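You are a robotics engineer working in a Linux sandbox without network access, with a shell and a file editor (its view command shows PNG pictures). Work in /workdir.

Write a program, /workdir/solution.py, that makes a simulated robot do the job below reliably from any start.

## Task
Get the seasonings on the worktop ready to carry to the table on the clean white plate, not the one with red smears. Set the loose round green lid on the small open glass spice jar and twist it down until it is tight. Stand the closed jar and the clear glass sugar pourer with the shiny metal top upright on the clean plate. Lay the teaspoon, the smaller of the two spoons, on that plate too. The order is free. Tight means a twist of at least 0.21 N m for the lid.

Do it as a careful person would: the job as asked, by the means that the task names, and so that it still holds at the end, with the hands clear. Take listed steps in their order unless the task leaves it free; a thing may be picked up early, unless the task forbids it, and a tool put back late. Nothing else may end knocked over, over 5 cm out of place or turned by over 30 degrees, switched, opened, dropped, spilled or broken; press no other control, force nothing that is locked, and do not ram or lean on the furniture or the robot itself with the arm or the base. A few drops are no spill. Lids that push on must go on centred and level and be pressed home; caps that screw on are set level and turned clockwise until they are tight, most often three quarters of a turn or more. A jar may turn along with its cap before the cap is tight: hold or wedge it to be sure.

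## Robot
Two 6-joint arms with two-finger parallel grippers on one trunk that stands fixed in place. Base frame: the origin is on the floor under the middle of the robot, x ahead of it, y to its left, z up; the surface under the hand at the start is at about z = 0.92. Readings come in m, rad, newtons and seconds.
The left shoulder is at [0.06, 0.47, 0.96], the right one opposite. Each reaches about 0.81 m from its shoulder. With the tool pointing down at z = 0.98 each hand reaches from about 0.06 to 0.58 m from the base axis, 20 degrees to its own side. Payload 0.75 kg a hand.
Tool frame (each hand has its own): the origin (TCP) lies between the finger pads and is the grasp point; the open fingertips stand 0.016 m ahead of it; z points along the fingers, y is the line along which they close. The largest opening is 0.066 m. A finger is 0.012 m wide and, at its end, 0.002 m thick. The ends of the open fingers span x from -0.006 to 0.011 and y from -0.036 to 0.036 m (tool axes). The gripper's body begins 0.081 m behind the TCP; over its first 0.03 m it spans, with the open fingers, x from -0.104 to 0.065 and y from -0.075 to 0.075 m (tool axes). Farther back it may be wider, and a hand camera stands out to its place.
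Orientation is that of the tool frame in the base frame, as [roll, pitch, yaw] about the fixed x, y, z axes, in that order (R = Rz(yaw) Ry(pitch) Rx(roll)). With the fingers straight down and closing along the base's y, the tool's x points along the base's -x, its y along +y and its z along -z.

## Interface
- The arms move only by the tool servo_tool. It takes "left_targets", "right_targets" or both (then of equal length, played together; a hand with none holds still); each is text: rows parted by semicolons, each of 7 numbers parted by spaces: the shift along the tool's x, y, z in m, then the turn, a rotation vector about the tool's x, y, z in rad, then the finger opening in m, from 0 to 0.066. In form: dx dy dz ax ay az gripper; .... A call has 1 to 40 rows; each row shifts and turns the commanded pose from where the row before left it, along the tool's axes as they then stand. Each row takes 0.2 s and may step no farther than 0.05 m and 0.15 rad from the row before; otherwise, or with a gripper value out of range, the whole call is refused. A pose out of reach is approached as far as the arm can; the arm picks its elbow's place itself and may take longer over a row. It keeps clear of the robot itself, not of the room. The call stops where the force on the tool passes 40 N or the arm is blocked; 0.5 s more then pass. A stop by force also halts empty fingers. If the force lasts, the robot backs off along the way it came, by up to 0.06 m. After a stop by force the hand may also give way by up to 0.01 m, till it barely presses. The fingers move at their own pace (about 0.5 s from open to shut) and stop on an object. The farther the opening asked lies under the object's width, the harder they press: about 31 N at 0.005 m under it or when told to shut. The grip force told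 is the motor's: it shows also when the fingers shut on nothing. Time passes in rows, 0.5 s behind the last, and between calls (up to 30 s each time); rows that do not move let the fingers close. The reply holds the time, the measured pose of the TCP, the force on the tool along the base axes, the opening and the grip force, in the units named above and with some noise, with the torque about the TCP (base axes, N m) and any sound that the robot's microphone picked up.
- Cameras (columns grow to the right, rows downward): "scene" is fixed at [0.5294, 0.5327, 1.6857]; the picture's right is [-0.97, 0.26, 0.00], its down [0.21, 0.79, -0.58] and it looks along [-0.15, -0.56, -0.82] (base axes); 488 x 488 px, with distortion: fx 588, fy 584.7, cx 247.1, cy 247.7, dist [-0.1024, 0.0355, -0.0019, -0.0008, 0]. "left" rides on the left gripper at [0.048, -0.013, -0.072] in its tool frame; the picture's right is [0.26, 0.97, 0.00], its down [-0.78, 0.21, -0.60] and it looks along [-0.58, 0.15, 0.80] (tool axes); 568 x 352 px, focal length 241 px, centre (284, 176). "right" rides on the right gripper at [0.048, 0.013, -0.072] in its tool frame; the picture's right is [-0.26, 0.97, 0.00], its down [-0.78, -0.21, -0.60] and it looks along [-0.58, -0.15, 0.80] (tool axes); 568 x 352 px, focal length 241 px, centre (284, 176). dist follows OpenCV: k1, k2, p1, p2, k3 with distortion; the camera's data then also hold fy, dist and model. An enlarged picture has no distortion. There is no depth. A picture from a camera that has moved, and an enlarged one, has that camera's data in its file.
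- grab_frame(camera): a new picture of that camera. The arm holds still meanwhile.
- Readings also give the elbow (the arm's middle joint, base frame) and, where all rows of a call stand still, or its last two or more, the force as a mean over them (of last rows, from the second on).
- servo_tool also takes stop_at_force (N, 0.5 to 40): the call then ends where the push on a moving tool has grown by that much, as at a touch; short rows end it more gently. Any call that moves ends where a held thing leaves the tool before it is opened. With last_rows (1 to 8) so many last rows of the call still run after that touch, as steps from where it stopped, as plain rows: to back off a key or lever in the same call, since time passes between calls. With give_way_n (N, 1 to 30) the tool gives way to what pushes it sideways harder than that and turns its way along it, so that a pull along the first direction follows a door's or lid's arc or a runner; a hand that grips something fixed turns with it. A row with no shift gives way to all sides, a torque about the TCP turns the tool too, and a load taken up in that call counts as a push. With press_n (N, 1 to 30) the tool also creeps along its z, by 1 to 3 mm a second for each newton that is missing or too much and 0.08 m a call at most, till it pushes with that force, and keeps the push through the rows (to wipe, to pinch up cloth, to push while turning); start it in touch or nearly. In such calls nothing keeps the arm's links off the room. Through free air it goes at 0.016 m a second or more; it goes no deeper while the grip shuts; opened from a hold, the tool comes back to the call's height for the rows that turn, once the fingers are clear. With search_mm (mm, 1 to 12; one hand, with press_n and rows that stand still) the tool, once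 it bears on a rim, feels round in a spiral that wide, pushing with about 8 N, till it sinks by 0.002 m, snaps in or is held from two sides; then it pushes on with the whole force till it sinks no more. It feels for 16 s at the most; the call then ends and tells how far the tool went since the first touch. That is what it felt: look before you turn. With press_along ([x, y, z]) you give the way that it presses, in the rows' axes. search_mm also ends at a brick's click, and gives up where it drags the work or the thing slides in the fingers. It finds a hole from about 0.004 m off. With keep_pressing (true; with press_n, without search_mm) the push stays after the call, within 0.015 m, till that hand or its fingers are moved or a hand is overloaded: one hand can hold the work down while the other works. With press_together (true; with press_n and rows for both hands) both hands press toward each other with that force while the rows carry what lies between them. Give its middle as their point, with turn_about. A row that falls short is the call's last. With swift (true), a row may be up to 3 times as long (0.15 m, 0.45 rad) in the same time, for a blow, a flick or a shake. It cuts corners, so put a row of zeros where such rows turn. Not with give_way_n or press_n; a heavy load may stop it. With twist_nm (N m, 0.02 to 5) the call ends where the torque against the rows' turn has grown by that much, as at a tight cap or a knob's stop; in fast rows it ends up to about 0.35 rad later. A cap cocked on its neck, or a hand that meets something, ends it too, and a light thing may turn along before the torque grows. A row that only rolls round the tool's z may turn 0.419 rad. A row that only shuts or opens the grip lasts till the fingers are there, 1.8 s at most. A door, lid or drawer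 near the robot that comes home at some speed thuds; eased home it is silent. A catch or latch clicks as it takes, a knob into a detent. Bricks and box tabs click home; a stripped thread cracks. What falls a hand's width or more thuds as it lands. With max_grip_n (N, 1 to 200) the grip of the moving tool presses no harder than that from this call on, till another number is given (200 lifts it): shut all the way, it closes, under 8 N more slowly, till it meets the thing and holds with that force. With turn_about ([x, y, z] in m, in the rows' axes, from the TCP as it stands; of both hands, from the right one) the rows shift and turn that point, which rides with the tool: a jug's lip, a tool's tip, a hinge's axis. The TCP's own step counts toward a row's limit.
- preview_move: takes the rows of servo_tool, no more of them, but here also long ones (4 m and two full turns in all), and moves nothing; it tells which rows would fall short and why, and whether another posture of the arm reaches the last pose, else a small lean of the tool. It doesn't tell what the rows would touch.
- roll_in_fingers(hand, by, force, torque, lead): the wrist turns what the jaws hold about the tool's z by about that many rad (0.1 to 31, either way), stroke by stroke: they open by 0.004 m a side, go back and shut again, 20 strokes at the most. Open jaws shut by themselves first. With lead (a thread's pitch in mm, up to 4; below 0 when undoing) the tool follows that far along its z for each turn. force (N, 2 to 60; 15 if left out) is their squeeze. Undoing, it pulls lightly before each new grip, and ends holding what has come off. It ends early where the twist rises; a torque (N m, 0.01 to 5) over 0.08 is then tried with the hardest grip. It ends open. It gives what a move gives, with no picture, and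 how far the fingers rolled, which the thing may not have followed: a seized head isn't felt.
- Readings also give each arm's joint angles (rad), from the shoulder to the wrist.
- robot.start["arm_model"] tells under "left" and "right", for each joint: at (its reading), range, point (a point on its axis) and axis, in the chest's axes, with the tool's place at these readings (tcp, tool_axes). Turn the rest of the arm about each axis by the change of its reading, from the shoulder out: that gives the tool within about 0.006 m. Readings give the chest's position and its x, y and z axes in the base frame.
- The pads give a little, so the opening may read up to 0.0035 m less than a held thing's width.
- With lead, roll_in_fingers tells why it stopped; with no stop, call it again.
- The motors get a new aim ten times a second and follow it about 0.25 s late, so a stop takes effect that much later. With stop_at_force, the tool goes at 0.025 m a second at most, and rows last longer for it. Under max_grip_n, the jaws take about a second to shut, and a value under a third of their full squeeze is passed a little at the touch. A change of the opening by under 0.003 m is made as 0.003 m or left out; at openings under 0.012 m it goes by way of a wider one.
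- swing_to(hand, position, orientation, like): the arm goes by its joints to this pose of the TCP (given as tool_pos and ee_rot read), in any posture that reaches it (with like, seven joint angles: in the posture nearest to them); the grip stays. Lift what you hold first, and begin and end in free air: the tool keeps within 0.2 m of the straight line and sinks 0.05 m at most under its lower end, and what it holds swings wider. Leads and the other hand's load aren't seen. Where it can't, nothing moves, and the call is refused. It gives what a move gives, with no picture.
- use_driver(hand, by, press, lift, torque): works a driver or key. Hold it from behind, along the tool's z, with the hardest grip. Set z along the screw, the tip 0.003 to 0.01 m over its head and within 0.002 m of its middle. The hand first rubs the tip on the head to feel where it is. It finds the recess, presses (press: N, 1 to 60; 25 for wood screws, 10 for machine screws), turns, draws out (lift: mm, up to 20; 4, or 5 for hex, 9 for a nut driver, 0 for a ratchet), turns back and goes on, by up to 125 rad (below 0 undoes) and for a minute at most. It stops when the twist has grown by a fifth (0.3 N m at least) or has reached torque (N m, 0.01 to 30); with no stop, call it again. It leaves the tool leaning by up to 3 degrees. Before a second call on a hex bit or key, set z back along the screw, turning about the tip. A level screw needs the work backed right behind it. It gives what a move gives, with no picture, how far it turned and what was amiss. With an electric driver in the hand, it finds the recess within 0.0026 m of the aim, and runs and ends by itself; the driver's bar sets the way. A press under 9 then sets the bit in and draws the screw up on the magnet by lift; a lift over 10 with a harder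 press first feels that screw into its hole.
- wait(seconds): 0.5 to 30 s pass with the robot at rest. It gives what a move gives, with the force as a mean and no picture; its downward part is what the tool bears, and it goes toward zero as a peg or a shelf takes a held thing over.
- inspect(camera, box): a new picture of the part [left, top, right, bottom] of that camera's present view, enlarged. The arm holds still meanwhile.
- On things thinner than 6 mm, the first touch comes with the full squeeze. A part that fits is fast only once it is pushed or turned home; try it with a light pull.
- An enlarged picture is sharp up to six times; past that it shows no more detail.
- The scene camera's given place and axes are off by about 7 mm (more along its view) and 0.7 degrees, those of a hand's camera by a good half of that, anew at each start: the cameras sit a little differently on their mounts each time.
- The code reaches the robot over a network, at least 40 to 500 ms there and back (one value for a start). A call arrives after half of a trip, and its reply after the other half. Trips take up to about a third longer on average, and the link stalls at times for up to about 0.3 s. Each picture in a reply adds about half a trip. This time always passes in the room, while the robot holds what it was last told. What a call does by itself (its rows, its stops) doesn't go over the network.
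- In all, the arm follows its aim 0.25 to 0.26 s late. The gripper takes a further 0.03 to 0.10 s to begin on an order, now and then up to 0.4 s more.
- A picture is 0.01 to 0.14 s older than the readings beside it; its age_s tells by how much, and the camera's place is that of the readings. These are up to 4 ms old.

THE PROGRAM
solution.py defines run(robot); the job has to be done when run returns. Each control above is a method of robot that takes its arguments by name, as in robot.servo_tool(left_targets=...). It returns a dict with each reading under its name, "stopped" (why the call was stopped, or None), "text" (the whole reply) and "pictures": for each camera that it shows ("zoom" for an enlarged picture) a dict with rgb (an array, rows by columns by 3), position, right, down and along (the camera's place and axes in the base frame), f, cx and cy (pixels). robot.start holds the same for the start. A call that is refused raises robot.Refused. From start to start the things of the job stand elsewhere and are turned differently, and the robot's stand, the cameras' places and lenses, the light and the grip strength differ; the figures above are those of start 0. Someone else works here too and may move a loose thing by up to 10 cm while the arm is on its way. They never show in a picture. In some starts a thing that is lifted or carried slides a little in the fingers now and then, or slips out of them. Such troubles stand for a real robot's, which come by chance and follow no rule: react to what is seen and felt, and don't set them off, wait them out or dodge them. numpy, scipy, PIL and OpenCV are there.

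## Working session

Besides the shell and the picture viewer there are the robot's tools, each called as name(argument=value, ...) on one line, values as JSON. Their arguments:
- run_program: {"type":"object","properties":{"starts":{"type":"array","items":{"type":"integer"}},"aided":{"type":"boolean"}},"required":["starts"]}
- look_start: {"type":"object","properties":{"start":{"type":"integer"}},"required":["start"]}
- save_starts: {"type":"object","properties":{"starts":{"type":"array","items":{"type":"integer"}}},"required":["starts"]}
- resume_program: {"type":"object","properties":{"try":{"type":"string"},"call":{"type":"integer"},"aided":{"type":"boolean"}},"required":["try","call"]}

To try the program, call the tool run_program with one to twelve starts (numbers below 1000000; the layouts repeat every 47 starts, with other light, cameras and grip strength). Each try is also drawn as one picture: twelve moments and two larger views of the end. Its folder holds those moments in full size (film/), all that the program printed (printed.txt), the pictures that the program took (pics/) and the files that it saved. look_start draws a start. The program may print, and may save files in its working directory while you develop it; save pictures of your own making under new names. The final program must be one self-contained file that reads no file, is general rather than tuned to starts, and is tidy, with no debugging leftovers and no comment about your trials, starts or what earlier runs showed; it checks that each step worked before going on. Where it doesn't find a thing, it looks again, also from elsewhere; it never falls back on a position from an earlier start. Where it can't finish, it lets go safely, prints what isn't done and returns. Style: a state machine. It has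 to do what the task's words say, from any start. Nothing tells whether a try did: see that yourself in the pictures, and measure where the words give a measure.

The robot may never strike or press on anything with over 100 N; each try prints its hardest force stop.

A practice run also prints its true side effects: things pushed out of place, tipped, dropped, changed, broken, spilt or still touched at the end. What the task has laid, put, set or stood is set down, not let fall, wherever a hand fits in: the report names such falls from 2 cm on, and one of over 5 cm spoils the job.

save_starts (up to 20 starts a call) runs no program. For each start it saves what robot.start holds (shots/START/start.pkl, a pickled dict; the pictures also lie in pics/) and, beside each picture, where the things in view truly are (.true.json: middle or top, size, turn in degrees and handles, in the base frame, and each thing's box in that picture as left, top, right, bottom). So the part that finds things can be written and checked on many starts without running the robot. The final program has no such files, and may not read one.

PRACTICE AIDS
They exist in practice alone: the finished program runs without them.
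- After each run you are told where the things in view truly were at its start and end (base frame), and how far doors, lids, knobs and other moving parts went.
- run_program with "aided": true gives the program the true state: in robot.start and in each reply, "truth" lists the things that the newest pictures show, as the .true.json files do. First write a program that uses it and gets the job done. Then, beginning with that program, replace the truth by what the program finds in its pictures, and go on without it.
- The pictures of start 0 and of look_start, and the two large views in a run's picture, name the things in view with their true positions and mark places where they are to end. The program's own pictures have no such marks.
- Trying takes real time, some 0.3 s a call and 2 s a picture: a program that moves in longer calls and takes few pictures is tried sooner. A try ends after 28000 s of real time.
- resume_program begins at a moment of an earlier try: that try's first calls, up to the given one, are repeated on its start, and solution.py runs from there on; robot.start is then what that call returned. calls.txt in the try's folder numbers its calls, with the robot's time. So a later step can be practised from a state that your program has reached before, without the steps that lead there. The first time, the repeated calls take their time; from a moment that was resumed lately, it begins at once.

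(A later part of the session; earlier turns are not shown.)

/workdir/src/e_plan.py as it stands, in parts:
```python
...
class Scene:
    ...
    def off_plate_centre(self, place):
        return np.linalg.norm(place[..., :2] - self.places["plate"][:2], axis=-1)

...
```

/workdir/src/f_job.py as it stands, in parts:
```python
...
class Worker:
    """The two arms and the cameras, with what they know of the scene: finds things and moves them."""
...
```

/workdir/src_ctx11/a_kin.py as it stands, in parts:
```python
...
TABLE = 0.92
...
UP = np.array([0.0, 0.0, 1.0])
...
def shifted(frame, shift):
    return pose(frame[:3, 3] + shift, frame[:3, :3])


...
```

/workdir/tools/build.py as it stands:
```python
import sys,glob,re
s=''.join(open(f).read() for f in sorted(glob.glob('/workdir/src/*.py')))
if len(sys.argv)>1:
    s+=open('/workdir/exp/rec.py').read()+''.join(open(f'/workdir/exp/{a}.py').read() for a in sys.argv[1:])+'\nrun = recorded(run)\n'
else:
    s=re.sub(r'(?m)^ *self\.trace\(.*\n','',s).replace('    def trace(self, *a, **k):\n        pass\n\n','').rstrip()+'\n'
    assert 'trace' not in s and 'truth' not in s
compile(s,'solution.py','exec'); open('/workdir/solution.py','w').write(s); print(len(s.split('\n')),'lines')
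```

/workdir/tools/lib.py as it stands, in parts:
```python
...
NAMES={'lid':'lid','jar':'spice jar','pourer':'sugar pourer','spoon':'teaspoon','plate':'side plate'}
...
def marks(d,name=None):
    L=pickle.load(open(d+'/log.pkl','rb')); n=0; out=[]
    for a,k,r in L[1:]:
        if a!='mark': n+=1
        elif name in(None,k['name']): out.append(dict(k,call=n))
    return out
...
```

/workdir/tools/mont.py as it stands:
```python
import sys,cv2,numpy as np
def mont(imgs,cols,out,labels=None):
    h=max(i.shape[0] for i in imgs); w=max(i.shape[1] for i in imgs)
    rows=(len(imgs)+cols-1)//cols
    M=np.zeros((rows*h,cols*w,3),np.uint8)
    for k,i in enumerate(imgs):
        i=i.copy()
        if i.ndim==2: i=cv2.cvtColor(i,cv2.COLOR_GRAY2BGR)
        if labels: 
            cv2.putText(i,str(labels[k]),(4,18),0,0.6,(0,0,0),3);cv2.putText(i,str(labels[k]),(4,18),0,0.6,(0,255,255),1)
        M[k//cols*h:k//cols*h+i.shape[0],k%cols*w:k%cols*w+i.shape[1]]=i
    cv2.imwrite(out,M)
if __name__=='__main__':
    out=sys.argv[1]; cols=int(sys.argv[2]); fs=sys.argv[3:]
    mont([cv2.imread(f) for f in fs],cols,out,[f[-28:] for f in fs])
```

```bash
cd /workdir && cat exp/dev.py; cat > exp/lowspoon.py <<'E'

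_carry = Worker.carry
def _low_carry(self):
    move = self.held
    if move.name == "spoon" and self.scene.off_plate_centre(move.goal) < 0.08 and not getattr(self, "lowered", False):
        self.lowered = True
        move.way = [shifted(t, (TABLE + 0.011 - (t @ np.linalg.inv(move.grasp))[2, 3]) * UP) for t in move.way]
    return _carry(self)
Worker.carry = _low_carry
E
python3 tools/build.py dev lowspoon
```

```text
import base64
def _state(self):
    side = lambda a: a and a.side
    def own(a): 
        d = {n: v for n, v in a.__dict__.items() if n not in ('robot', 'reply', 'plain_view')}
        v = a.plain_view; d['pv'] = v and dict(lens=v.lens, mount=v.mount, slack=v.slack, shape=v.clear.shape); return d
    return pickle.dumps(dict(scene=copy.deepcopy(self.scene.__dict__), own={o.side: own(o) for o in (self.camera, *self.arms)},
        job={n: v for n, v in self.__dict__.items() if n not in ('robot', 'arms', 'left', 'right', 'camera', 'scene', 'held', 'lid_move')},
        lid_move=self.lid_move and dict(self.lid_move.__dict__, arm='right'),
        held=self.held and dict(self.held.__dict__, arm=self.held.arm.side)))
def _trace(self, what, **k):
    if what == 'state':
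        try: k['snap'] = _state(self)
        except Exception as e: k['snap_error'] = str(e)
    k['truth'] = copy.deepcopy(self.robot.truth); k['tools'] = [a.tool for a in self.arms]; k['places'] = dict(self.scene.places)
    mark(what, **k)
Worker.trace = _trace
_look = Worker.look
def _logged_look(self, owner, *more, **kw):
    v = _look(self, owner, *more, **kw); LOG[-1][2]['view'] = dict(eye=v.eye, axes=v.axes, clear=np.packbits(v.clear > 0), wood=list(owner.wood), joints=v.joints); return v
Worker.look = _logged_look
def restore(robot, snap):
    s = pickle.loads(base64.b64decode(snap)); j = Job(robot)
    j.scene.__dict__.update(s['scene']); j.__dict__.update(s['job'])
    for o in (j.camera, *j.arms):
        d = s['own'][o.side]; pv = d.pop('pv'); o.__dict__.update(d)
        if o is not j.camera: o.note(robot.start)
        if pv: v = o.plain_view = View.__new__(View); v.__dict__.update(pv, owner=o, clear=np.ones(pv['shape']))
    if s.get('lid_move'):
        j.lid_move = Move(0); j.lid_move.__dict__.update(s['lid_move']); j.lid_move.arm = j.right
    if s['held']:
        j.held = Move(0); j.held.__dict__.update(s['held']); j.held.arm = j.left if s['held']['arm'] == 'left' else j.right
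    return j
1795 lines
```

run_program(starts=[7010,7011,7015,7042], aided=true)

```text
start 7010: the program ran to its end; ended at 543 s after 390 calls; force stops 0; side effects: none; picture: runs/055_start7010/film.png
truly, at the start (base frame, m): teaspoon middle [0.489, -0.018, 0.927], turned -172.0 degrees; side plate middle [0.446, 0.161, 0.93], turned -179.0 degrees; spice jar middle [0.456, -0.128, 0.97], turned 23.0 degrees; sugar pourer middle [0.573, -0.119, 0.987], turned 7.0 degrees; lid middle [0.53, -0.25, 0.929], turned -90.0 degrees; dishwasher tablet middle [0.647, -0.242, 0.931], turned -86.0 degrees
truly, at the end (base frame, m): teaspoon middle [0.388, 0.177, 0.938], turned 98.0 degrees; side plate middle [0.434, 0.187, 0.93], turned -180.0 degrees; spice jar middle [0.436, 0.224, 0.976], turned 48.0 degrees; sugar pourer middle [0.444, 0.159, 0.994], turned 32.0 degrees; lid middle [0.436, 0.224, 1.021], turned -8.0 degrees
truly, parts that move: kitchen scale tare button slides from 0 (shut) to 2 (open) mm: -0 at the start, -0 to -0 on the way, -0 at the end; kettle switch turns from 0 (shut) to 14 (open) degrees: 0 at the start, 0 to 0 on the way, 0 at the end; top drawer slides from 0 (shut) to 585 (open) mm: 0 at the start, 0 to 0 on the way, 0 at the end; left hot plate heat dial turns from 210 (shut) to 0 (open) degrees: 210 at the start, 210 to 210 on the way, 210 at the end; kettle lid turns from 0 (shut) to 82 (open) degrees: -0 at the start, -0 to -0 on the way, -0 at the end; second drawer slides from 0 (shut) to 585 (open) mm: 0 at the start, 0 to 0 on the way, 0 at the end
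In lay_spoon: something seems to have moved while the spoon was carried.
In lay_spoon: the left arm was stopped: stopped in row 13 (left hand): the held thing left the tool; the commanded pose is now the measured one.

start 7011: the program ran to its end; ended at 622 s after 451 calls; force stops 0; side effects: none; picture: runs/055_start7011/film.png
truly, at the start (base frame, m): teaspoon middle [0.492, -0.03, 0.927], turned -168.0 degrees; side plate middle [0.428, 0.214, 0.93], turned 169.0 degrees; spice jar middle [0.472, -0.119, 0.97], turned 180.0 degrees; sugar pourer middle [0.64, 0.084, 0.987], turned 107.0 degrees; lid middle [0.48, -0.2, 0.929], turned -90.0 degrees; dishwasher tablet middle [0.597, -0.192, 0.931], turned -86.0 degrees; coffee tin lid middle [0.655, -0.095, 0.988], turned -90.0 degrees; dishwasher tablet middle [0.596, -0.233, 0.931], turned -96.0 degrees; ground coffee tin middle [0.655, -0.095, 0.955], turned -90.0 degrees; tablet dish middle [0.615, -0.23, 0.934], turned -90.0 degrees; dishwasher tablet middle [0.635, -0.21, 0.931], turned -82.0 degrees; mug middle [0.648, 0.225, 0.967], turned 155.0 degrees; dishwasher tablet middle [0.632, -0.262, 0.931], turned -102.0 degrees
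truly, at the end (base frame, m): teaspoon middle [0.38, 0.225, 0.938], turned 101.0 degrees; side plate middle [0.426, 0.236, 0.93], turned 165.0 degrees; spice jar middle [0.429, 0.276, 0.976], turned -133.0 degrees; sugar pourer middle [0.443, 0.208, 0.994], turned 107.0 degrees; lid middle [0.429, 0.276, 1.021], turned 59.0 degrees
truly, parts that move: kitchen scale tare button slides from 0 (shut) to 2 (open) mm: -0 at the start, -0 to -0 on the way, -0 at the end; top drawer slides from 0 (shut) to 585 (open) mm: 0 at the start, 0 to 0 on the way, 0 at the end; kettle switch turns from 0 (shut) to 14 (open) degrees: 0 at the start, 0 to 0 on the way, 0 at the end; kettle lid turns from 0 (shut) to 82 (open) degrees: -0 at the start, -0 to -0 on the way, -0 at the end; left hot plate heat dial turns from 210 (shut) to 0 (open) degrees: 210 at the start, 210 to 210 on the way, 210 at the end; store cupboard drawer slides from 0 (shut) to 585 (open) mm: 0 at the start, 0 to 0 on the way, 0 at the end
In lay_spoon: the spoon isn't in the fingers as it should be.
In lay_spoon: something seems to have moved while the spoon was carried.
In stand_jar: the jar has slid in the fingers.

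start 7015: the program ran to its end; ended at 564 s after 380 calls; force stops 0; side effects: none; picture: runs/055_start7015/film.png
truly, at the start (base frame, m): teaspoon middle [0.478, -0.087, 0.927], turned -82.0 degrees; side plate middle [0.46, 0.15, 0.93], turned -90.0 degrees; spice jar middle [0.549, -0.175, 0.97], turned -66.0 degrees; sugar pourer middle [0.569, -0.034, 0.987], turned -31.0 degrees; lid middle [0.48, -0.25, 0.929], turned -90.0 degrees; dishwasher tablet middle [0.597, -0.242, 0.931], turned -86.0 degrees; dishwasher tablet middle [0.596, -0.283, 0.931], turned -96.0 degrees; coffee tin lid middle [0.655, -0.145, 0.988], turned -90.0 degrees; tumbler middle [0.605, 0.295, 0.966], turned -90.0 degrees; mug middle [0.648, 0.175, 0.967], turned 155.0 degrees; tablet dish middle [0.615, -0.28, 0.934], turned -90.0 degrees; ground coffee tin middle [0.655, -0.145, 0.955], turned -90.0 degrees; dishwasher tablet middle [0.635, -0.26, 0.931], turned -82.0 degrees
truly, at the end (base frame, m): teaspoon middle [0.432, 0.164, 0.937], turned -77.0 degrees; side plate middle [0.474, 0.172, 0.93], turned -102.0 degrees; spice jar middle [0.463, 0.209, 0.976], turned -24.0 degrees; sugar pourer middle [0.492, 0.149, 0.994], turned 34.0 degrees; lid middle [0.463, 0.209, 1.021], turned -51.0 degrees
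truly, parts that move: kitchen scale tare button slides from 0 (shut) to 2 (open) mm: -0 at the start, -0 to -0 on the way, -0 at the end; kettle switch turns from 0 (shut) to 14 (open) degrees: 0 at the start, 0 to 0 on the way, 0 at the end; kettle lid turns from 0 (shut) to 82 (open) degrees: -0 at the start, -0 to -0 on the way, -0 at the end; top drawer slides from 0 (shut) to 585 (open) mm: 0 at the start, 0 to 0 on the way, 0 at the end; left hot plate heat dial turns from 210 (shut) to 0 (open) degrees: 210 at the start, 210 to 210 on the way, 210 at the end; second drawer slides from 0 (shut) to 585 (open) mm: 0 at the start, 0 to 0 on the way, 0 at the end
In lay_spoon: the spoon isn't in the fingers as it should be.
In lay_spoon: something seems to have moved while the spoon was carried.

start 7042: the program ran to its end; ended at 628 s after 377 calls; force stops 0; side effects: none; picture: runs/055_start7042/film.png
truly, at the start (base frame, m): teaspoon middle [0.372, -0.147, 0.927], turned -69.0 degrees; side plate middle [0.361, 0.106, 0.93], turned -1.0 degrees; spice jar middle [0.498, -0.207, 0.97], turned 133.0 degrees; sugar pourer middle [0.618, -0.065, 0.987], turned -16.0 degrees; lid middle [0.43, -0.35, 0.929], turned -90.0 degrees; tumbler middle [0.555, 0.195, 0.966], turned -90.0 degrees; coffee tin lid middle [0.605, -0.245, 0.988], turned -90.0 degrees; dishwasher tablet middle [0.547, -0.342, 0.931], turned -86.0 degrees; mug middle [0.598, 0.075, 0.967], turned 155.0 degrees; ground coffee tin middle [0.605, -0.245, 0.955], turned -90.0 degrees; dishwasher tablet middle [0.546, -0.383, 0.931], turned -96.0 degrees; tablet dish middle [0.565, -0.38, 0.934], turned -90.0 degrees; spoon middle [0.35, 0.45, 0.929], turned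 -90.0 degrees; dishwasher tablet middle [0.585, -0.36, 0.931], turned -82.0 degrees; dishwasher tablet middle [0.582, -0.412, 0.931], turned -102.0 degrees; espresso cup middle [0.605, 0.29, 0.948], turned -140.0 degrees
truly, at the end (base frame, m): teaspoon middle [0.311, 0.129, 0.937], turned 103.0 degrees; side plate middle [0.353, 0.136, 0.93], turned -2.0 degrees; spice jar middle [0.355, 0.174, 0.976], turned 160.0 degrees; sugar pourer middle [0.372, 0.11, 0.994], turned 10.0 degrees; lid middle [0.355, 0.174, 1.021], turned -26.0 degrees; spoon middle [0.35, 0.45, 0.929], turned -90.0 degrees
truly, parts that move: kettle switch turns from 0 (shut) to 14 (open) degrees: 0 at the start, 0 to 0 on the way, 0 at the end; kitchen scale tare button slides from 0 (shut) to 2 (open) mm: -0 at the start, -0 to -0 on the way, -0 at the end; kettle lid turns from 0 (shut) to 82 (open) degrees: -0 at the start, -0 to -0 on the way, -0 at the end; left hot plate heat dial turns from 210 (shut) to 0 (open) degrees: 210 at the start, 210 to 210 on the way, 210 at the end; top drawer slides from 0 (shut) to 585 (open) mm: 0 at the start, 0 to 0 on the way, 0 at the end; second drawer slides from 0 (shut) to 585 (open) mm: 0 at the start, 0 to 0 on the way, 0 at the end
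In lay_spoon: something seems to have moved while the spoon was carried.
```

```bash
cd /workdir && cp final_v2.py solution.py; cat > tools/stops.py <<'E'
exec(open('/workdir/tools/lib.py').read())
for d in sys.argv[1:]:
    M=marks(d); o=[]; held=None
    for i,m in enumerate(M):
        if m['name']=='carried':
            R=[]
            for x in M[i+1:]:
                if x['name'] not in('review','moved'): break
                if x['name']=='moved': R.append('MOVED')
                elif x['seen']>=0.5 and (x['thing']=='plate' or x['score']<0.4): R.append('%s%.0f/%.1f'%(x['thing'][:2]*(x['thing']!='plate'),x['score']*100,x['seen']))
            o.append((m['thing'][:3]+':')*(held!=m['thing'])+','.join(R)); held=m['thing']
        if m['name']=='state': held=None
        if m['name']=='shut' and m['width']<0.001:
            a=[x for x in M[:i] if x['name']=='at grasp'][-1]; nx=[x for x in M[i:] if x['name']=='again' and x['thing']==m['thing']][0]
            o.append('EMPTY(%s then %.0f mm away)'%(m['thing'],1e3*np.linalg.norm(np.array(nx['truth'][NAMES[m['thing']]]['centre'][:2])-a['place'][:2])))
    print(d[5:],' '.join(o))
E
python3 tools/stops.py runs/055_*; python3 tools/stops.py runs/053_start7006 runs/054_start7037 runs/050_start78 | grep -o "EMPTY[^)]*)"
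```

```text
055_start7010 spo:80/1.8 9/1.9,MOVED spo:80/1.9 81/2.0 84/2.2 89/2.2 92/2.2 90/2.3 jar: jar:75/2.5 73/2.7 78/3.0 pou:58/2.1
055_start7011 jar: spo:84/2.0 EMPTY(spoon then 85 mm away) spo:76/2.0 10/1.9,MOVED spo:71/2.6 72/2.7 77/3.2 76/3.1 72/2.9 70/3.0 jar:75/2.5 75/2.8 76/3.0 pou:51/2.8
055_start7015 EMPTY(spoon then 95 mm away) spo:91/1.5 6/1.7,MOVED spo:81/2.1 77/2.4 71/3.0 71/3.2 68/3.2 jar:76/0.9 jar:80/2.2 75/3.1 68/3.8 pou:35/2.8
055_start7042 spo:15/2.7 10/2.7,MOVED spo:84/1.7 spo:79/2.4 77/2.4 81/2.7 82/2.9 84/2.4 80/2.1 jar:62/1.0 jar:81/1.4 82/1.6 85/2.4 pou:51/2.3
EMPTY(spoon then 71 mm away)
EMPTY(spoon then 43 mm away)
EMPTY(spoon then 59 mm away)
```

```bash
cd /workdir && python3 tools/build.py dev
```

```text
1786 lines
```

run_program(starts=[7013,7016,7022,7023,7028,7047], aided=true)

```text
start 7013: the program ran to its end; ended at 425 s after 304 calls; force stops 0; side effects: none; picture: runs/056_start7013/film.png
truly, at the start (base frame, m): teaspoon middle [0.343, -0.026, 0.927], turned -37.0 degrees; side plate middle [0.341, 0.212, 0.93], turned 7.0 degrees; spice jar middle [0.5, -0.17, 0.97], turned -170.0 degrees; sugar pourer middle [0.573, -0.041, 0.987], turned 117.0 degrees; lid middle [0.43, -0.25, 0.929], turned -90.0 degrees; dishwasher tablet middle [0.547, -0.242, 0.931], turned -86.0 degrees; coffee tin lid middle [0.605, -0.145, 0.988], turned -90.0 degrees; dishwasher tablet middle [0.546, -0.283, 0.931], turned -96.0 degrees; mug middle [0.598, 0.175, 0.967], turned 155.0 degrees; ground coffee tin middle [0.605, -0.145, 0.955], turned -90.0 degrees; tumbler middle [0.555, 0.295, 0.966], turned -90.0 degrees; tablet dish middle [0.565, -0.28, 0.934], turned -90.0 degrees; dishwasher tablet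 middle [0.585, -0.26, 0.931], turned -82.0 degrees; dishwasher tablet middle [0.582, -0.312, 0.931], turned -102.0 degrees
truly, at the end (base frame, m): teaspoon middle [0.297, 0.199, 0.938], turned 101.0 degrees; side plate middle [0.341, 0.212, 0.93], turned 7.0 degrees; spice jar middle [0.344, 0.251, 0.976], turned -141.0 degrees; sugar pourer middle [0.358, 0.186, 0.994], turned 143.0 degrees; lid middle [0.344, 0.251, 1.021], turned -27.0 degrees; spoon middle [0.35, 0.55, 0.929], turned -90.0 degrees
truly, parts that move: kitchen scale tare button slides from 0 (shut) to 2 (open) mm: -0 at the start, -0 to -0 on the way, -0 at the end; kettle lid turns from 0 (shut) to 82 (open) degrees: -0 at the start, -0 to -0 on the way, -0 at the end; kettle switch turns from 0 (shut) to 14 (open) degrees: 0 at the start, 0 to 0 on the way, 0 at the end; top drawer slides from 0 (shut) to 585 (open) mm: 0 at the start, 0 to 0 on the way, 0 at the end; left hot plate heat dial turns from 210 (shut) to 0 (open) degrees: 210 at the start, 210 to 210 on the way, 210 at the end

start 7016: the program ran to its end; ended at 551 s after 401 calls; force stops 0; side effects: none; picture: runs/056_start7016/film.png
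truly, at the start (base frame, m): teaspoon middle [0.315, -0.141, 0.927], turned -174.0 degrees; side plate middle [0.38, 0.176, 0.93], turned -172.0 degrees; spice jar middle [0.482, -0.275, 0.97], turned 105.0 degrees; sugar pourer middle [0.486, -0.134, 0.987], turned 2.0 degrees; spoon middle [0.35, 0.45, 0.929], turned -90.0 degrees; lid middle [0.43, -0.35, 0.929], turned -90.0 degrees; mug middle [0.565, 0.385, 0.967], turned -55.0 degrees; coffee tin lid middle [0.605, -0.245, 0.988], turned -90.0 degrees; dishwasher tablet middle [0.547, -0.342, 0.931], turned -86.0 degrees; ground coffee tin middle [0.605, -0.245, 0.955], turned -90.0 degrees; worn scouring pad middle [0.572, 0.515, 0.926]; dishwasher tablet middle [0.546, -0.383, 0.931], turned -96.0 degrees; tablet dish middle [0.565, -0.38, 0.934], turned -90.0 degrees; dishwasher tablet middle [0.585, -0.36, 0.931], turned -82.0 degrees; espresso cup middle [0.605, 0.29, 0.948], turned -140.0 degrees; dishwasher tablet middle [0.582, -0.412, 0.931], turned -102.0 degrees
truly, at the end (base frame, m): teaspoon middle [0.34, 0.168, 0.937], turned 99.0 degrees; side plate middle [0.38, 0.176, 0.93], turned -172.0 degrees; spice jar middle [0.395, 0.21, 0.976], turned 155.0 degrees; sugar pourer middle [0.387, 0.144, 0.994], turned 26.0 degrees; lid middle [0.395, 0.21, 1.021], turned 28.0 degrees; spoon middle [0.35, 0.45, 0.929], turned -90.0 degrees
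truly, parts that move: kettle switch turns from 0 (shut) to 14 (open) degrees: 0 at the start, 0 to 0 on the way, 0 at the end; kitchen scale tare button slides from 0 (shut) to 2 (open) mm: -0 at the start, -0 to -0 on the way, -0 at the end; kettle lid turns from 0 (shut) to 82 (open) degrees: -0 at the start, -0 to -0 on the way, -0 at the end; left hot plate heat dial turns from 210 (shut) to 0 (open) degrees: 210 at the start, 210 to 210 on the way, 210 at the end; top drawer slides from 0 (shut) to 585 (open) mm: 0 at the start, 0 to 0 on the way, 0 at the end; second drawer slides from 0 (shut) to 585 (open) mm: 0 at the start, 0 to 0 on the way, 0 at the end
In lay_spoon: the right arm was stopped: stopped in row 9 (right hand): the held thing left the tool; the commanded pose is now the measured one.
In stand_pourer: the right arm was stopped: stopped in row 23 (right hand): the held thing left the tool; the commanded pose is now the measured one.
In stand_pourer: the left arm was stopped: stopped in row 1 (left hand): the held thing left the tool; the commanded pose is now the measured one.

start 7022: the program ran to its end; ended at 489 s after 352 calls; force stops 0; side effects: none; picture: runs/056_start7022/film.png
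truly, at the start (base frame, m): teaspoon middle [0.302, -0.119, 0.927], turned 42.0 degrees; side plate middle [0.36, 0.193, 0.93], turned 18.0 degrees; spice jar middle [0.433, -0.08, 0.97], turned 19.0 degrees; sugar pourer middle [0.404, 0.009, 0.987], turned 14.0 degrees; lid middle [0.43, -0.25, 0.929], turned -90.0 degrees; coffee tin lid middle [0.605, -0.145, 0.988], turned -90.0 degrees; dishwasher tablet middle [0.547, -0.242, 0.931], turned -86.0 degrees; ground coffee tin middle [0.605, -0.145, 0.955], turned -90.0 degrees; tumbler middle [0.555, 0.295, 0.966], turned -90.0 degrees; dishwasher tablet middle [0.546, -0.283, 0.931], turned -96.0 degrees; mug middle [0.598, 0.175, 0.967], turned 155.0 degrees; tablet dish middle [0.565, -0.28, 0.934], turned -90.0 degrees; dishwasher tablet middle [0.585, -0.26, 0.931], turned -82.0 degrees; dishwasher tablet middle [0.582, -0.312, 0.931], turned -102.0 degrees
truly, at the end (base frame, m): teaspoon middle [0.317, 0.185, 0.937], turned 101.0 degrees; side plate middle [0.36, 0.193, 0.93], turned 18.0 degrees; spice jar middle [0.36, 0.229, 0.976], turned 38.0 degrees; sugar pourer middle [0.372, 0.16, 0.994], turned 26.0 degrees; lid middle [0.36, 0.229, 1.021], turned -23.0 degrees; spoon middle [0.35, 0.55, 0.929], turned -90.0 degrees
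truly, parts that move: kitchen scale tare button slides from 0 (shut) to 2 (open) mm: -0 at the start, -0 to -0 on the way, -0 at the end; kettle lid turns from 0 (shut) to 82 (open) degrees: -0 at the start, -0 to -0 on the way, -0 at the end; kettle switch turns from 0 (shut) to 14 (open) degrees: 0 at the start, 0 to 0 on the way, 0 at the end; top drawer slides from 0 (shut) to 585 (open) mm: 0 at the start, 0 to 0 on the way, 0 at the end; left hot plate heat dial turns from 210 (shut) to 0 (open) degrees: 210 at the start, 210 to 210 on the way, 210 at the end

start 7023: the program ran to its end; ended at 425 s after 305 calls; force stops 0; side effects: none; picture: runs/056_start7023/film.png
truly, at the start (base frame, m): teaspoon middle [0.334, -0.193, 0.927], turned 21.0 degrees; side plate middle [0.352, 0.113, 0.93], turned 163.0 degrees; spice jar middle [0.487, -0.188, 0.97], turned 132.0 degrees; sugar pourer middle [0.505, -0.08, 0.987], turned 1.0 degrees; spoon middle [0.35, 0.45, 0.929], turned -90.0 degrees; mug middle [0.565, 0.385, 0.967], turned -55.0 degrees; worn scouring pad middle [0.572, 0.515, 0.926]; lid middle [0.43, -0.35, 0.929], turned -90.0 degrees; espresso cup middle [0.605, 0.29, 0.948], turned -140.0 degrees; coffee tin lid middle [0.605, -0.245, 0.988], turned -90.0 degrees; dishwasher tablet middle [0.547, -0.342, 0.931], turned -86.0 degrees; tumbler middle [0.555, 0.195, 0.966], turned -90.0 degrees; ground coffee tin middle [0.605, -0.245, 0.955], turned -90.0 degrees; dishwasher tablet middle [0.546, -0.383, 0.931], turned -96.0 degrees; tablet dish middle [0.565, -0.38, 0.934], turned -90.0 degrees; dishwasher tablet middle [0.585, -0.36, 0.931], turned -82.0 degrees
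truly, at the end (base frame, m): teaspoon middle [0.312, 0.105, 0.937], turned 100.0 degrees; side plate middle [0.352, 0.113, 0.93], turned 163.0 degrees; spice jar middle [0.362, 0.149, 0.976], turned 156.0 degrees; sugar pourer middle [0.365, 0.089, 0.994], turned 21.0 degrees; lid middle [0.362, 0.149, 1.021], turned -12.0 degrees; spoon middle [0.35, 0.45, 0.929], turned -90.0 degrees
truly, parts that move: kitchen scale tare button slides from 0 (shut) to 2 (open) mm: -0 at the start, -0 to -0 on the way, -0 at the end; kettle lid turns from 0 (shut) to 82 (open) degrees: -0 at the start, -0 to -0 on the way, -0 at the end; top drawer slides from 0 (shut) to 585 (open) mm: 0 at the start, 0 to 0 on the way, 0 at the end; left hot plate heat dial turns from 210 (shut) to 0 (open) degrees: 210 at the start, 210 to 210 on the way, 210 at the end; kettle switch turns from 0 (shut) to 14 (open) degrees: 0 at the start, 0 to 0 on the way, 0 at the end

start 7028: the program ran to its end; ended at 488 s after 327 calls; force stops 0; side effects: none; picture: runs/056_start7028/film.png
truly, at the start (base frame, m): teaspoon middle [0.399, -0.104, 0.927], turned -18.0 degrees; side plate middle [0.357, 0.191, 0.93], turned -94.0 degrees; spice jar middle [0.442, -0.225, 0.97], turned -83.0 degrees; sugar pourer middle [0.442, 0.003, 0.987], turned 13.0 degrees; lid middle [0.43, -0.3, 0.929], turned -90.0 degrees; coffee tin lid middle [0.605, -0.195, 0.988], turned -90.0 degrees; tumbler middle [0.555, 0.245, 0.966], turned -90.0 degrees; mug middle [0.598, 0.125, 0.967], turned 155.0 degrees; dishwasher tablet middle [0.547, -0.292, 0.931], turned -86.0 degrees; ground coffee tin middle [0.605, -0.195, 0.955], turned -90.0 degrees; dishwasher tablet middle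 [0.546, -0.333, 0.931], turned -96.0 degrees; tablet dish middle [0.565, -0.33, 0.934], turned -90.0 degrees; dishwasher tablet middle [0.585, -0.31, 0.931], turned -82.0 degrees; dishwasher tablet middle [0.582, -0.362, 0.931], turned -102.0 degrees
truly, at the end (base frame, m): teaspoon middle [0.319, 0.181, 0.936], turned 100.0 degrees; side plate middle [0.357, 0.191, 0.93], turned -94.0 degrees; spice jar middle [0.367, 0.225, 0.976], turned -41.0 degrees; sugar pourer middle [0.365, 0.161, 0.994], turned 18.0 degrees; lid middle [0.367, 0.225, 1.021], turned -10.0 degrees; spoon middle [0.35, 0.5, 0.929], turned -90.0 degrees
truly, parts that move: kitchen scale tare button slides from 0 (shut) to 2 (open) mm: -0 at the start, -0 to -0 on the way, -0 at the end; kettle lid turns from 0 (shut) to 82 (open) degrees: -0 at the start, -0 to -0 on the way, -0 at the end; kettle switch turns from 0 (shut) to 14 (open) degrees: 0 at the start, 0 to 0 on the way, 0 at the end; left hot plate heat dial turns from 210 (shut) to 0 (open) degrees: 210 at the start, 210 to 210 on the way, 210 at the end; top drawer slides from 0 (shut) to 585 (open) mm: 0 at the start, 0 to 0 on the way, 0 at the end; second drawer slides from 0 (shut) to 585 (open) mm: 0 at the start, 0 to 0 on the way, 0 at the end; store cupboard drawer slides from 0 (shut) to 585 (open) mm: 0 at the start, 0 to 0 on the way, 0 at the end

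start 7047: the program ran to its end; ended at 545 s after 387 calls; force stops 0; side effects: none; picture: runs/056_start7047/film.png
truly, at the start (base frame, m): teaspoon middle [0.398, -0.017, 0.927], turned -174.0 degrees; side plate middle [0.489, 0.233, 0.93], turned 4.0 degrees; spice jar middle [0.571, -0.173, 0.97], turned -125.0 degrees; sugar pourer middle [0.653, -0.036, 0.987], turned 26.0 degrees; lid middle [0.53, -0.25, 0.929], turned -90.0 degrees
truly, at the end (base frame, m): teaspoon middle [0.451, 0.225, 0.936], turned 99.0 degrees; side plate middle [0.489, 0.233, 0.93], turned 4.0 degrees; spice jar middle [0.503, 0.271, 0.976], turned -73.0 degrees; sugar pourer middle [0.505, 0.207, 0.994], turned 59.0 degrees; lid middle [0.503, 0.271, 1.021], turned 3.0 degrees
truly, parts that move: kitchen scale tare button slides from 0 (shut) to 2 (open) mm: -0 at the start, -0 to -0 on the way, -0 at the end; kettle switch turns from 0 (shut) to 14 (open) degrees: 0 at the start, 0 to 0 on the way, 0 at the end; top drawer slides from 0 (shut) to 585 (open) mm: 0 at the start, 0 to 0 on the way, 0 at the end; left hot plate heat dial turns from 210 (shut) to 0 (open) degrees: 210 at the start, 210 to 210 on the way, 210 at the end; kettle lid turns from 0 (shut) to 82 (open) degrees: -0 at the start, -0 to -0 on the way, -0 at the end; second drawer slides from 0 (shut) to 585 (open) mm: 0 at the start, 0 to 0 on the way, 0 at the end; store cupboard drawer slides from 0 (shut) to 585 (open) mm: 0 at the start, 0 to 0 on the way, 0 at the end
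In lay_spoon: the spoon isn't in the fingers as it should be.
```

```bash
cd /workdir && cp final_v2.py solution.py; python3 tools/sum.py runs/056_* 2>&1 | cut -c1-330; python3 tools/stops.py runs/056_* | cut -c1-330; python3 tools/tr.py runs/056_start7016 | grep -i "pourer" | cut -c1-170
```

```text
056_start7013 spo:l1 jar:r1 f110 sank12 f87 T1.7:12 f86 T3.5:10 f86 T4.8:46 jar:l2 pou:r3 | tilts [3, 0, 0, 0] lid-jar 45
056_start7016 spo:r2 RECOVER@58 spo:r2 spo:l1 jar:r1 f109 sank13 refused@213 f87 T1.7:10 f86 T3.4:9 f85 T4.7:46 jar:l3 down+4@321 pou:r5 RECOVER@342 pou:l3 RECOVER@374 again pou@385 0.51/6 | tilts [32, 0, 0, 0] lid-jar 45
056_start7022 spo:r4 pou:l2 spo:l1 jar:r1 f114 sank13 refused@195 f87 T1.7:10 f86 T3.5:8 f87 T4.7:44 jar:l3 pou:l2 | tilts [19, 0, 0, 0] lid-jar 45
056_start7023 spo:r2 MOVED spo@54(24,-81) spo:r3 jar:r1 f110 sank1 f87 T1.7:8 f86 T3.5:10 f86 T4.7:49 jar:l3 pou:r3 | tilts [30, 0, 0, 0] lid-jar 45
056_start7028 spo:r4 spo:l1 again spo@118 0.54/7 jar:r1 f112 sank4 f88 T1.7:12 f88 T3.4:11 f87 T4.8:53 jar:l3 pou:l4 | tilts [32, 0, 0, 0] lid-jar 45
056_start7047 spo:l3 RECOVER@59 spo:r4 spo:l1 jar:r2 f108 sank1 f88 T1.7:12 f87 T3.5:11 f86 T4.7:47 jar:l3 pou:r2 pou:l3 | tilts [30, 0, 0, 0] lid-jar 45
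056_start7013 spo:78/1.6 84/1.9 93/2.3 85/2.3 89/2.3 79/2.4 jar: jar:85/1.5,sp19/1.4 84/2.4 77/3.5 pou:50/2.0
056_start7016 spo:86/2.1 spo:78/2.7 78/2.7 69/3.0 78/3.0 84/2.5 85/2.4 jar:73/0.6 jar:78/2.0 82/2.4 89/2.7 pou:69/2.4
056_start7022 spo:79/1.1 pou:90/1.2,sp31/0.8 spo:92/2.0 93/2.0 89/2.2 81/2.7 80/2.8 jar:60/0.8,sp17/0.6 jar:85/1.4 85/2.5 73/3.5 pou:55/2.4
056_start7023 spo:86/2.6 86/2.8 87/3.0 85/3.4 75/2.8 72/2.6 jar:89/1.5,sp39/0.6 jar:84/1.3 89/1.5 86/2.1 pou:56/2.3
056_start7028 spo:76/0.9 spo:75/1.7 78/1.8 84/2.0 93/2.0 88/1.7 88/1.7 jar: jar:80/1.4 76/1.9 86/2.2 pou:47/1.4,sp28/1.4
056_start7047 EMPTY(spoon then 77 mm away) spo:82/1.2,ja29/0.6 spo:67/2.9 69/2.8 71/3.0 77/3.2 77/2.9 73/2.7 jar: jar:80/2.4 68/2.6 79/2.5 pou:87/1.4 pou:59/2.5
75 136s again pourer score=0.835 shift=[-0.6  0.   0. ] err=[-0.6 -0.2] z67 tilt 0
328 483s state stand_pourer
328 483s plan pourer cost=4.506 right goal=[387. 146.  62.] p1.10
340 499s at grasp pourer miss=[-0.8  0.1  0.   0.2  0.1  0.1] err=[-0.6 -0.2]
341 500s shut pourer width=26.4 miss=[-0.7 -0.3 -0.5  0.4  0.1 -0.1]
354 513s again pourer score=0.812 shift=[ 15.9 -36.8   0. ] err=[-0.1  1.5] z67 tilt 0
357 513s state stand_pourer
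357 513s plan pourer cost=3.383 left goal=[387. 146. -45.] p0.80
368 531s at grasp pourer miss=[ 0.5 -0.6 -0.2 -0.3 -0.3 -0. ] err=[-0.1  1.5]
369 532s shut pourer width=26.4 miss=[ 0.4 -0.8 -0.3 -0.4 -0.2 -0.1]
370 537s carried pourer width=27.4 miss=[ 0.  -0.5  5.6 -0.6 -1.  -0.1]
385 544s again pourer score=0.511 shift=[ 0.9 -8.9  0. ] err=[ 1.2 -5.8] z74 tilt 0
397 544s again pourer score=0.477 shift=[-3.3  4.5  0. ] err=[-2.1 -1.3] z74 tilt 0
```

```bash
cd /workdir && python3 tools/build.py dev
```

```text
1786 lines
```

run_program(starts=[7014,7018,7021,7025,7039,7044], aided=true)

```text
start 7014: the program ran to its end; ended at 526 s after 367 calls; force stops 0; side effects: none; picture: runs/057_start7014/film.png
truly, at the start (base frame, m): teaspoon middle [0.322, -0.072, 0.927], turned 83.0 degrees; side plate middle [0.409, 0.17, 0.93], turned 14.0 degrees; spice jar middle [0.462, -0.122, 0.97], turned -152.0 degrees; sugar pourer middle [0.526, -0.017, 0.987], turned 6.0 degrees; lid middle [0.48, -0.3, 0.929], turned -90.0 degrees; dishwasher tablet middle [0.597, -0.292, 0.931], turned -86.0 degrees; coffee tin lid middle [0.655, -0.195, 0.988], turned -90.0 degrees; dishwasher tablet middle [0.596, -0.333, 0.931], turned -96.0 degrees; ground coffee tin middle [0.655, -0.195, 0.955], turned -90.0 degrees; tablet dish middle [0.615, -0.33, 0.934], turned -90.0 degrees; tumbler middle [0.605, 0.245, 0.966], turned -90.0 degrees; dishwasher tablet middle [0.635, -0.31, 0.931], turned -82.0 degrees; mug middle [0.648, 0.125, 0.967], turned 155.0 degrees; dishwasher tablet middle [0.632, -0.362, 0.931], turned -102.0 degrees; spoon middle [0.4, 0.5, 0.929], turned -90.0 degrees
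truly, at the end (base frame, m): teaspoon middle [0.369, 0.162, 0.937], turned 102.0 degrees; side plate middle [0.409, 0.17, 0.93], turned 13.0 degrees; spice jar middle [0.419, 0.207, 0.976], turned -139.0 degrees; sugar pourer middle [0.424, 0.143, 0.994], turned 11.0 degrees; lid middle [0.419, 0.207, 1.021], turned -1.0 degrees; spoon middle [0.4, 0.5, 0.929], turned -90.0 degrees
truly, parts that move: kitchen scale tare button slides from 0 (shut) to 2 (open) mm: -0 at the start, -0 to -0 on the way, -0 at the end; top drawer slides from 0 (shut) to 585 (open) mm: 0 at the start, 0 to 0 on the way, 0 at the end; kettle switch turns from 0 (shut) to 14 (open) degrees: 0 at the start, 0 to 0 on the way, 0 at the end; kettle lid turns from 0 (shut) to 82 (open) degrees: -0 at the start, -0 to -0 on the way, -0 at the end; left hot plate heat dial turns from 210 (shut) to 0 (open) degrees: 210 at the start, 210 to 210 on the way, 210 at the end; second drawer slides from 0 (shut) to 585 (open) mm: 0 at the start, 0 to 0 on the way, 0 at the end
In seat_lid: the lid has tipped in the fingers.

start 7018: the program ran to its end; ended at 396 s after 292 calls; force stops 0; side effects: none; picture: runs/057_start7018/film.png
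truly, at the start (base frame, m): teaspoon middle [0.302, -0.032, 0.927], turned -147.0 degrees; side plate middle [0.354, 0.19, 0.93], turned -84.0 degrees; spice jar middle [0.492, -0.049, 0.97], turned 8.0 degrees; sugar pourer middle [0.593, 0.014, 0.987], turned 84.0 degrees; lid middle [0.43, -0.25, 0.929], turned -90.0 degrees; coffee tin lid middle [0.605, -0.145, 0.988], turned -90.0 degrees; dishwasher tablet middle [0.547, -0.242, 0.931], turned -86.0 degrees; tumbler middle [0.555, 0.295, 0.966], turned -90.0 degrees; mug middle [0.598, 0.175, 0.967], turned 155.0 degrees; dishwasher tablet middle [0.546, -0.283, 0.931], turned -96.0 degrees; ground coffee tin middle [0.605, -0.145, 0.955], turned -90.0 degrees; tablet dish middle [0.565, -0.28, 0.934], turned -90.0 degrees; dishwasher tablet middle [0.585, -0.26, 0.931], turned -82.0 degrees; dishwasher tablet middle [0.582, -0.312, 0.931], turned -102.0 degrees
truly, at the end (base frame, m): teaspoon middle [0.308, 0.18, 0.938], turned 100.0 degrees; side plate middle [0.354, 0.19, 0.93], turned -84.0 degrees; spice jar middle [0.352, 0.226, 0.976], turned 32.0 degrees; sugar pourer middle [0.361, 0.161, 0.994], turned 106.0 degrees; lid middle [0.352, 0.226, 1.021], turned -19.0 degrees; spoon middle [0.35, 0.55, 0.929], turned -90.0 degrees
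truly, parts that move: kitchen scale tare button slides from 0 (shut) to 2 (open) mm: -0 at the start, -0 to -0 on the way, -0 at the end; kettle lid turns from 0 (shut) to 82 (open) degrees: -0 at the start, -0 to -0 on the way, -0 at the end; kettle switch turns from 0 (shut) to 14 (open) degrees: 0 at the start, 0 to 0 on the way, 0 at the end; top drawer slides from 0 (shut) to 585 (open) mm: 0 at the start, 0 to 0 on the way, 0 at the end; left hot plate heat dial turns from 210 (shut) to 0 (open) degrees: 210 at the start, 210 to 210 on the way, 210 at the end

start 7021: the program ran to its end; ended at 526 s after 371 calls; force stops 0; side effects: none; picture: runs/057_start7021/film.png
truly, at the start (base frame, m): teaspoon middle [0.287, -0.083, 0.927], turned -65.0 degrees; side plate middle [0.33, 0.249, 0.93], turned 4.0 degrees; spice jar middle [0.486, -0.148, 0.97], turned -96.0 degrees; sugar pourer middle [0.507, -0.063, 0.987], turned 102.0 degrees; lid middle [0.43, -0.25, 0.929], turned -90.0 degrees; coffee tin lid middle [0.605, -0.145, 0.988], turned -90.0 degrees; tumbler middle [0.555, 0.295, 0.966], turned -90.0 degrees; dishwasher tablet middle [0.547, -0.242, 0.931], turned -86.0 degrees; mug middle [0.598, 0.175, 0.967], turned 155.0 degrees; ground coffee tin middle [0.605, -0.145, 0.955], turned -90.0 degrees; dishwasher tablet middle [0.546, -0.283, 0.931], turned -96.0 degrees; tablet dish middle [0.565, -0.28, 0.934], turned -90.0 degrees; dishwasher tablet middle [0.585, -0.26, 0.931], turned -82.0 degrees; dishwasher tablet middle [0.582, -0.312, 0.931], turned -102.0 degrees
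truly, at the end (base frame, m): teaspoon middle [0.284, 0.24, 0.938], turned 102.0 degrees; side plate middle [0.33, 0.249, 0.93], turned 4.0 degrees; spice jar middle [0.331, 0.285, 0.976], turned -57.0 degrees; sugar pourer middle [0.337, 0.22, 0.994], turned 111.0 degrees; lid middle [0.331, 0.285, 1.021], turned -14.0 degrees; spoon middle [0.35, 0.55, 0.929], turned -90.0 degrees
truly, parts that move: kitchen scale tare button slides from 0 (shut) to 2 (open) mm: -0 at the start, -0 to -0 on the way, -0 at the end; kettle lid turns from 0 (shut) to 82 (open) degrees: -0 at the start, -0 to -0 on the way, -0 at the end; kettle switch turns from 0 (shut) to 14 (open) degrees: 0 at the start, 0 to 0 on the way, 0 at the end; top drawer slides from 0 (shut) to 585 (open) mm: 0 at the start, 0 to 0 on the way, 0 at the end; left hot plate heat dial turns from 210 (shut) to 0 (open) degrees: 210 at the start, 210 to 210 on the way, 210 at the end; second drawer slides from 0 (shut) to 585 (open) mm: 0 at the start, 0 to 0 on the way, 0 at the end; store cupboard drawer slides from 0 (shut) to 585 (open) mm: 0 at the start, 0 to 0 on the way, 0 at the end
In lay_spoon: the left arm was stopped: stopped in row 14 (left hand): the held thing left the tool; the commanded pose is now the measured one.
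In stand_pourer: the left arm was stopped: stopped in row 10 (left hand): the held thing left the tool; the commanded pose is now the measured one.

start 7025: the program ran to its end; ended at 447 s after 295 calls; force stops 0; side effects: none; picture: runs/057_start7025/film.png
truly, at the start (base frame, m): teaspoon middle [0.295, -0.101, 0.927], turned -121.0 degrees; side plate middle [0.392, 0.24, 0.93], turned -3.0 degrees; spice jar middle [0.451, -0.101, 0.97], turned -132.0 degrees; sugar pourer middle [0.458, 0.063, 0.987], turned 52.0 degrees; lid middle [0.43, -0.25, 0.929], turned -90.0 degrees; tumbler middle [0.555, 0.295, 0.966], turned -90.0 degrees; mug middle [0.598, 0.175, 0.967], turned 155.0 degrees; coffee tin lid middle [0.605, -0.145, 0.988], turned -90.0 degrees; dishwasher tablet middle [0.547, -0.242, 0.931], turned -86.0 degrees; ground coffee tin middle [0.605, -0.145, 0.955], turned -90.0 degrees; spoon middle [0.35, 0.55, 0.929], turned -90.0 degrees; dishwasher tablet middle [0.546, -0.283, 0.931], turned -96.0 degrees; tablet dish middle [0.565, -0.28, 0.934], turned -90.0 degrees; espresso cup middle [0.605, 0.39, 0.948], turned -140.0 degrees; dishwasher tablet middle [0.585, -0.26, 0.931], turned -82.0 degrees; mug middle [0.565, 0.485, 0.967], turned -55.0 degrees
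truly, at the end (base frame, m): teaspoon middle [0.345, 0.249, 0.938], turned 79.0 degrees; side plate middle [0.392, 0.24, 0.93], turned -3.0 degrees; spice jar middle [0.41, 0.267, 0.976], turned -103.0 degrees; sugar pourer middle [0.384, 0.208, 0.994], turned 58.0 degrees; lid middle [0.41, 0.267, 1.021], turned -10.0 degrees; spoon middle [0.35, 0.55, 0.929], turned -90.0 degrees
truly, parts that move: kitchen scale tare button slides from 0 (shut) to 2 (open) mm: -0 at the start, -0 to -0 on the way, -0 at the end; kettle lid turns from 0 (shut) to 82 (open) degrees: -0 at the start, -0 to -0 on the way, -0 at the end; kettle switch turns from 0 (shut) to 14 (open) degrees: 0 at the start, 0 to 0 on the way, 0 at the end; top drawer slides from 0 (shut) to 585 (open) mm: 0 at the start, 0 to 0 on the way, 0 at the end; left hot plate heat dial turns from 210 (shut) to 0 (open) degrees: 210 at the start, 210 to 210 on the way, 210 at the end; store cupboard drawer slides from 0 (shut) to 585 (open) mm: 0 at the start, 0 to 0 on the way, 0 at the end

start 7039: the program ran to its end; ended at 439 s after 290 calls; force stops 0; side effects: none; picture: runs/057_start7039/film.png
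truly, at the start (base frame, m): teaspoon middle [0.289, -0.15, 0.927], turned -69.0 degrees; side plate middle [0.34, 0.223, 0.93], turned -11.0 degrees; spice jar middle [0.453, -0.12, 0.97], turned 164.0 degrees; sugar pourer middle [0.476, -0.022, 0.987], turned -46.0 degrees; lid middle [0.43, -0.25, 0.929], turned -90.0 degrees; dishwasher tablet middle [0.547, -0.242, 0.931], turned -86.0 degrees; coffee tin lid middle [0.605, -0.145, 0.988], turned -90.0 degrees; dishwasher tablet middle [0.546, -0.283, 0.931], turned -96.0 degrees; tumbler middle [0.555, 0.295, 0.966], turned -90.0 degrees; ground coffee tin middle [0.605, -0.145, 0.955], turned -90.0 degrees; mug middle [0.598, 0.175, 0.967], turned 155.0 degrees; tablet dish middle [0.565, -0.28, 0.934], turned -90.0 degrees; dishwasher tablet middle [0.585, -0.26, 0.931], turned -82.0 degrees; dishwasher tablet middle [0.582, -0.312, 0.931], turned -102.0 degrees
truly, at the end (base frame, m): teaspoon middle [0.299, 0.214, 0.937], turned -79.0 degrees; side plate middle [0.34, 0.223, 0.93], turned -11.0 degrees; spice jar middle [0.332, 0.26, 0.976], turned -172.0 degrees; sugar pourer middle [0.359, 0.198, 0.994], turned -39.0 degrees; lid middle [0.332, 0.26, 1.021], turned -19.0 degrees; spoon middle [0.35, 0.55, 0.929], turned -90.0 degrees
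truly, parts that move: kitchen scale tare button slides from 0 (shut) to 2 (open) mm: -0 at the start, -0 to -0 on the way, -0 at the end; kettle switch turns from 0 (shut) to 14 (open) degrees: 0 at the start, 0 to 0 on the way, 0 at the end; kettle lid turns from 0 (shut) to 82 (open) degrees: -0 at the start, -0 to -0 on the way, -0 at the end; top drawer slides from 0 (shut) to 585 (open) mm: 0 at the start, 0 to 0 on the way, 0 at the end; left hot plate heat dial turns from 210 (shut) to 0 (open) degrees: 210 at the start, 210 to 210 on the way, 210 at the end

start 7044: the program ran to its end; ended at 506 s after 299 calls; force stops 0; side effects: none; picture: runs/057_start7044/film.png
truly, at the start (base frame, m): teaspoon middle [0.332, -0.124, 0.927], turned 84.0 degrees; side plate middle [0.391, 0.208, 0.93], turned 94.0 degrees; spice jar middle [0.457, -0.012, 0.97], turned -87.0 degrees; sugar pourer middle [0.62, 0.047, 0.987], turned 0.0 degrees; lid middle [0.43, -0.25, 0.929], turned -90.0 degrees; coffee tin lid middle [0.605, -0.145, 0.988], turned -90.0 degrees; dishwasher tablet middle [0.547, -0.242, 0.931], turned -86.0 degrees; tumbler middle [0.555, 0.295, 0.966], turned -90.0 degrees; mug middle [0.598, 0.175, 0.967], turned 155.0 degrees; ground coffee tin middle [0.605, -0.145, 0.955], turned -90.0 degrees; dishwasher tablet middle [0.546, -0.283, 0.931], turned -96.0 degrees; tablet dish middle [0.565, -0.28, 0.934], turned -90.0 degrees; dishwasher tablet middle [0.585, -0.26, 0.931], turned -82.0 degrees; dishwasher tablet middle [0.582, -0.312, 0.931], turned -102.0 degrees; spoon middle [0.35, 0.55, 0.929], turned -90.0 degrees
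truly, at the end (base frame, m): teaspoon middle [0.349, 0.199, 0.937], turned 102.0 degrees; side plate middle [0.391, 0.208, 0.93], turned 94.0 degrees; spice jar middle [0.389, 0.246, 0.976], turned -60.0 degrees; sugar pourer middle [0.401, 0.18, 0.994], turned 55.0 degrees; lid middle [0.389, 0.246, 1.021], turned -14.0 degrees; spoon middle [0.35, 0.55, 0.929], turned -90.0 degrees
truly, parts that move: kitchen scale tare button slides from 0 (shut) to 2 (open) mm: -0 at the start, -0 to -0 on the way, -0 at the end; kettle lid turns from 0 (shut) to 82 (open) degrees: -0 at the start, -0 to -0 on the way, -0 at the end; kettle switch turns from 0 (shut) to 14 (open) degrees: 0 at the start, 0 to 0 on the way, 0 at the end; top drawer slides from 0 (shut) to 585 (open) mm: 0 at the start, 0 to 0 on the way, 0 at the end; left hot plate heat dial turns from 210 (shut) to 0 (open) degrees: 210 at the start, 210 to 210 on the way, 210 at the end; second drawer slides from 0 (shut) to 585 (open) mm: 0 at the start, 0 to 0 on the way, 0 at the end
```

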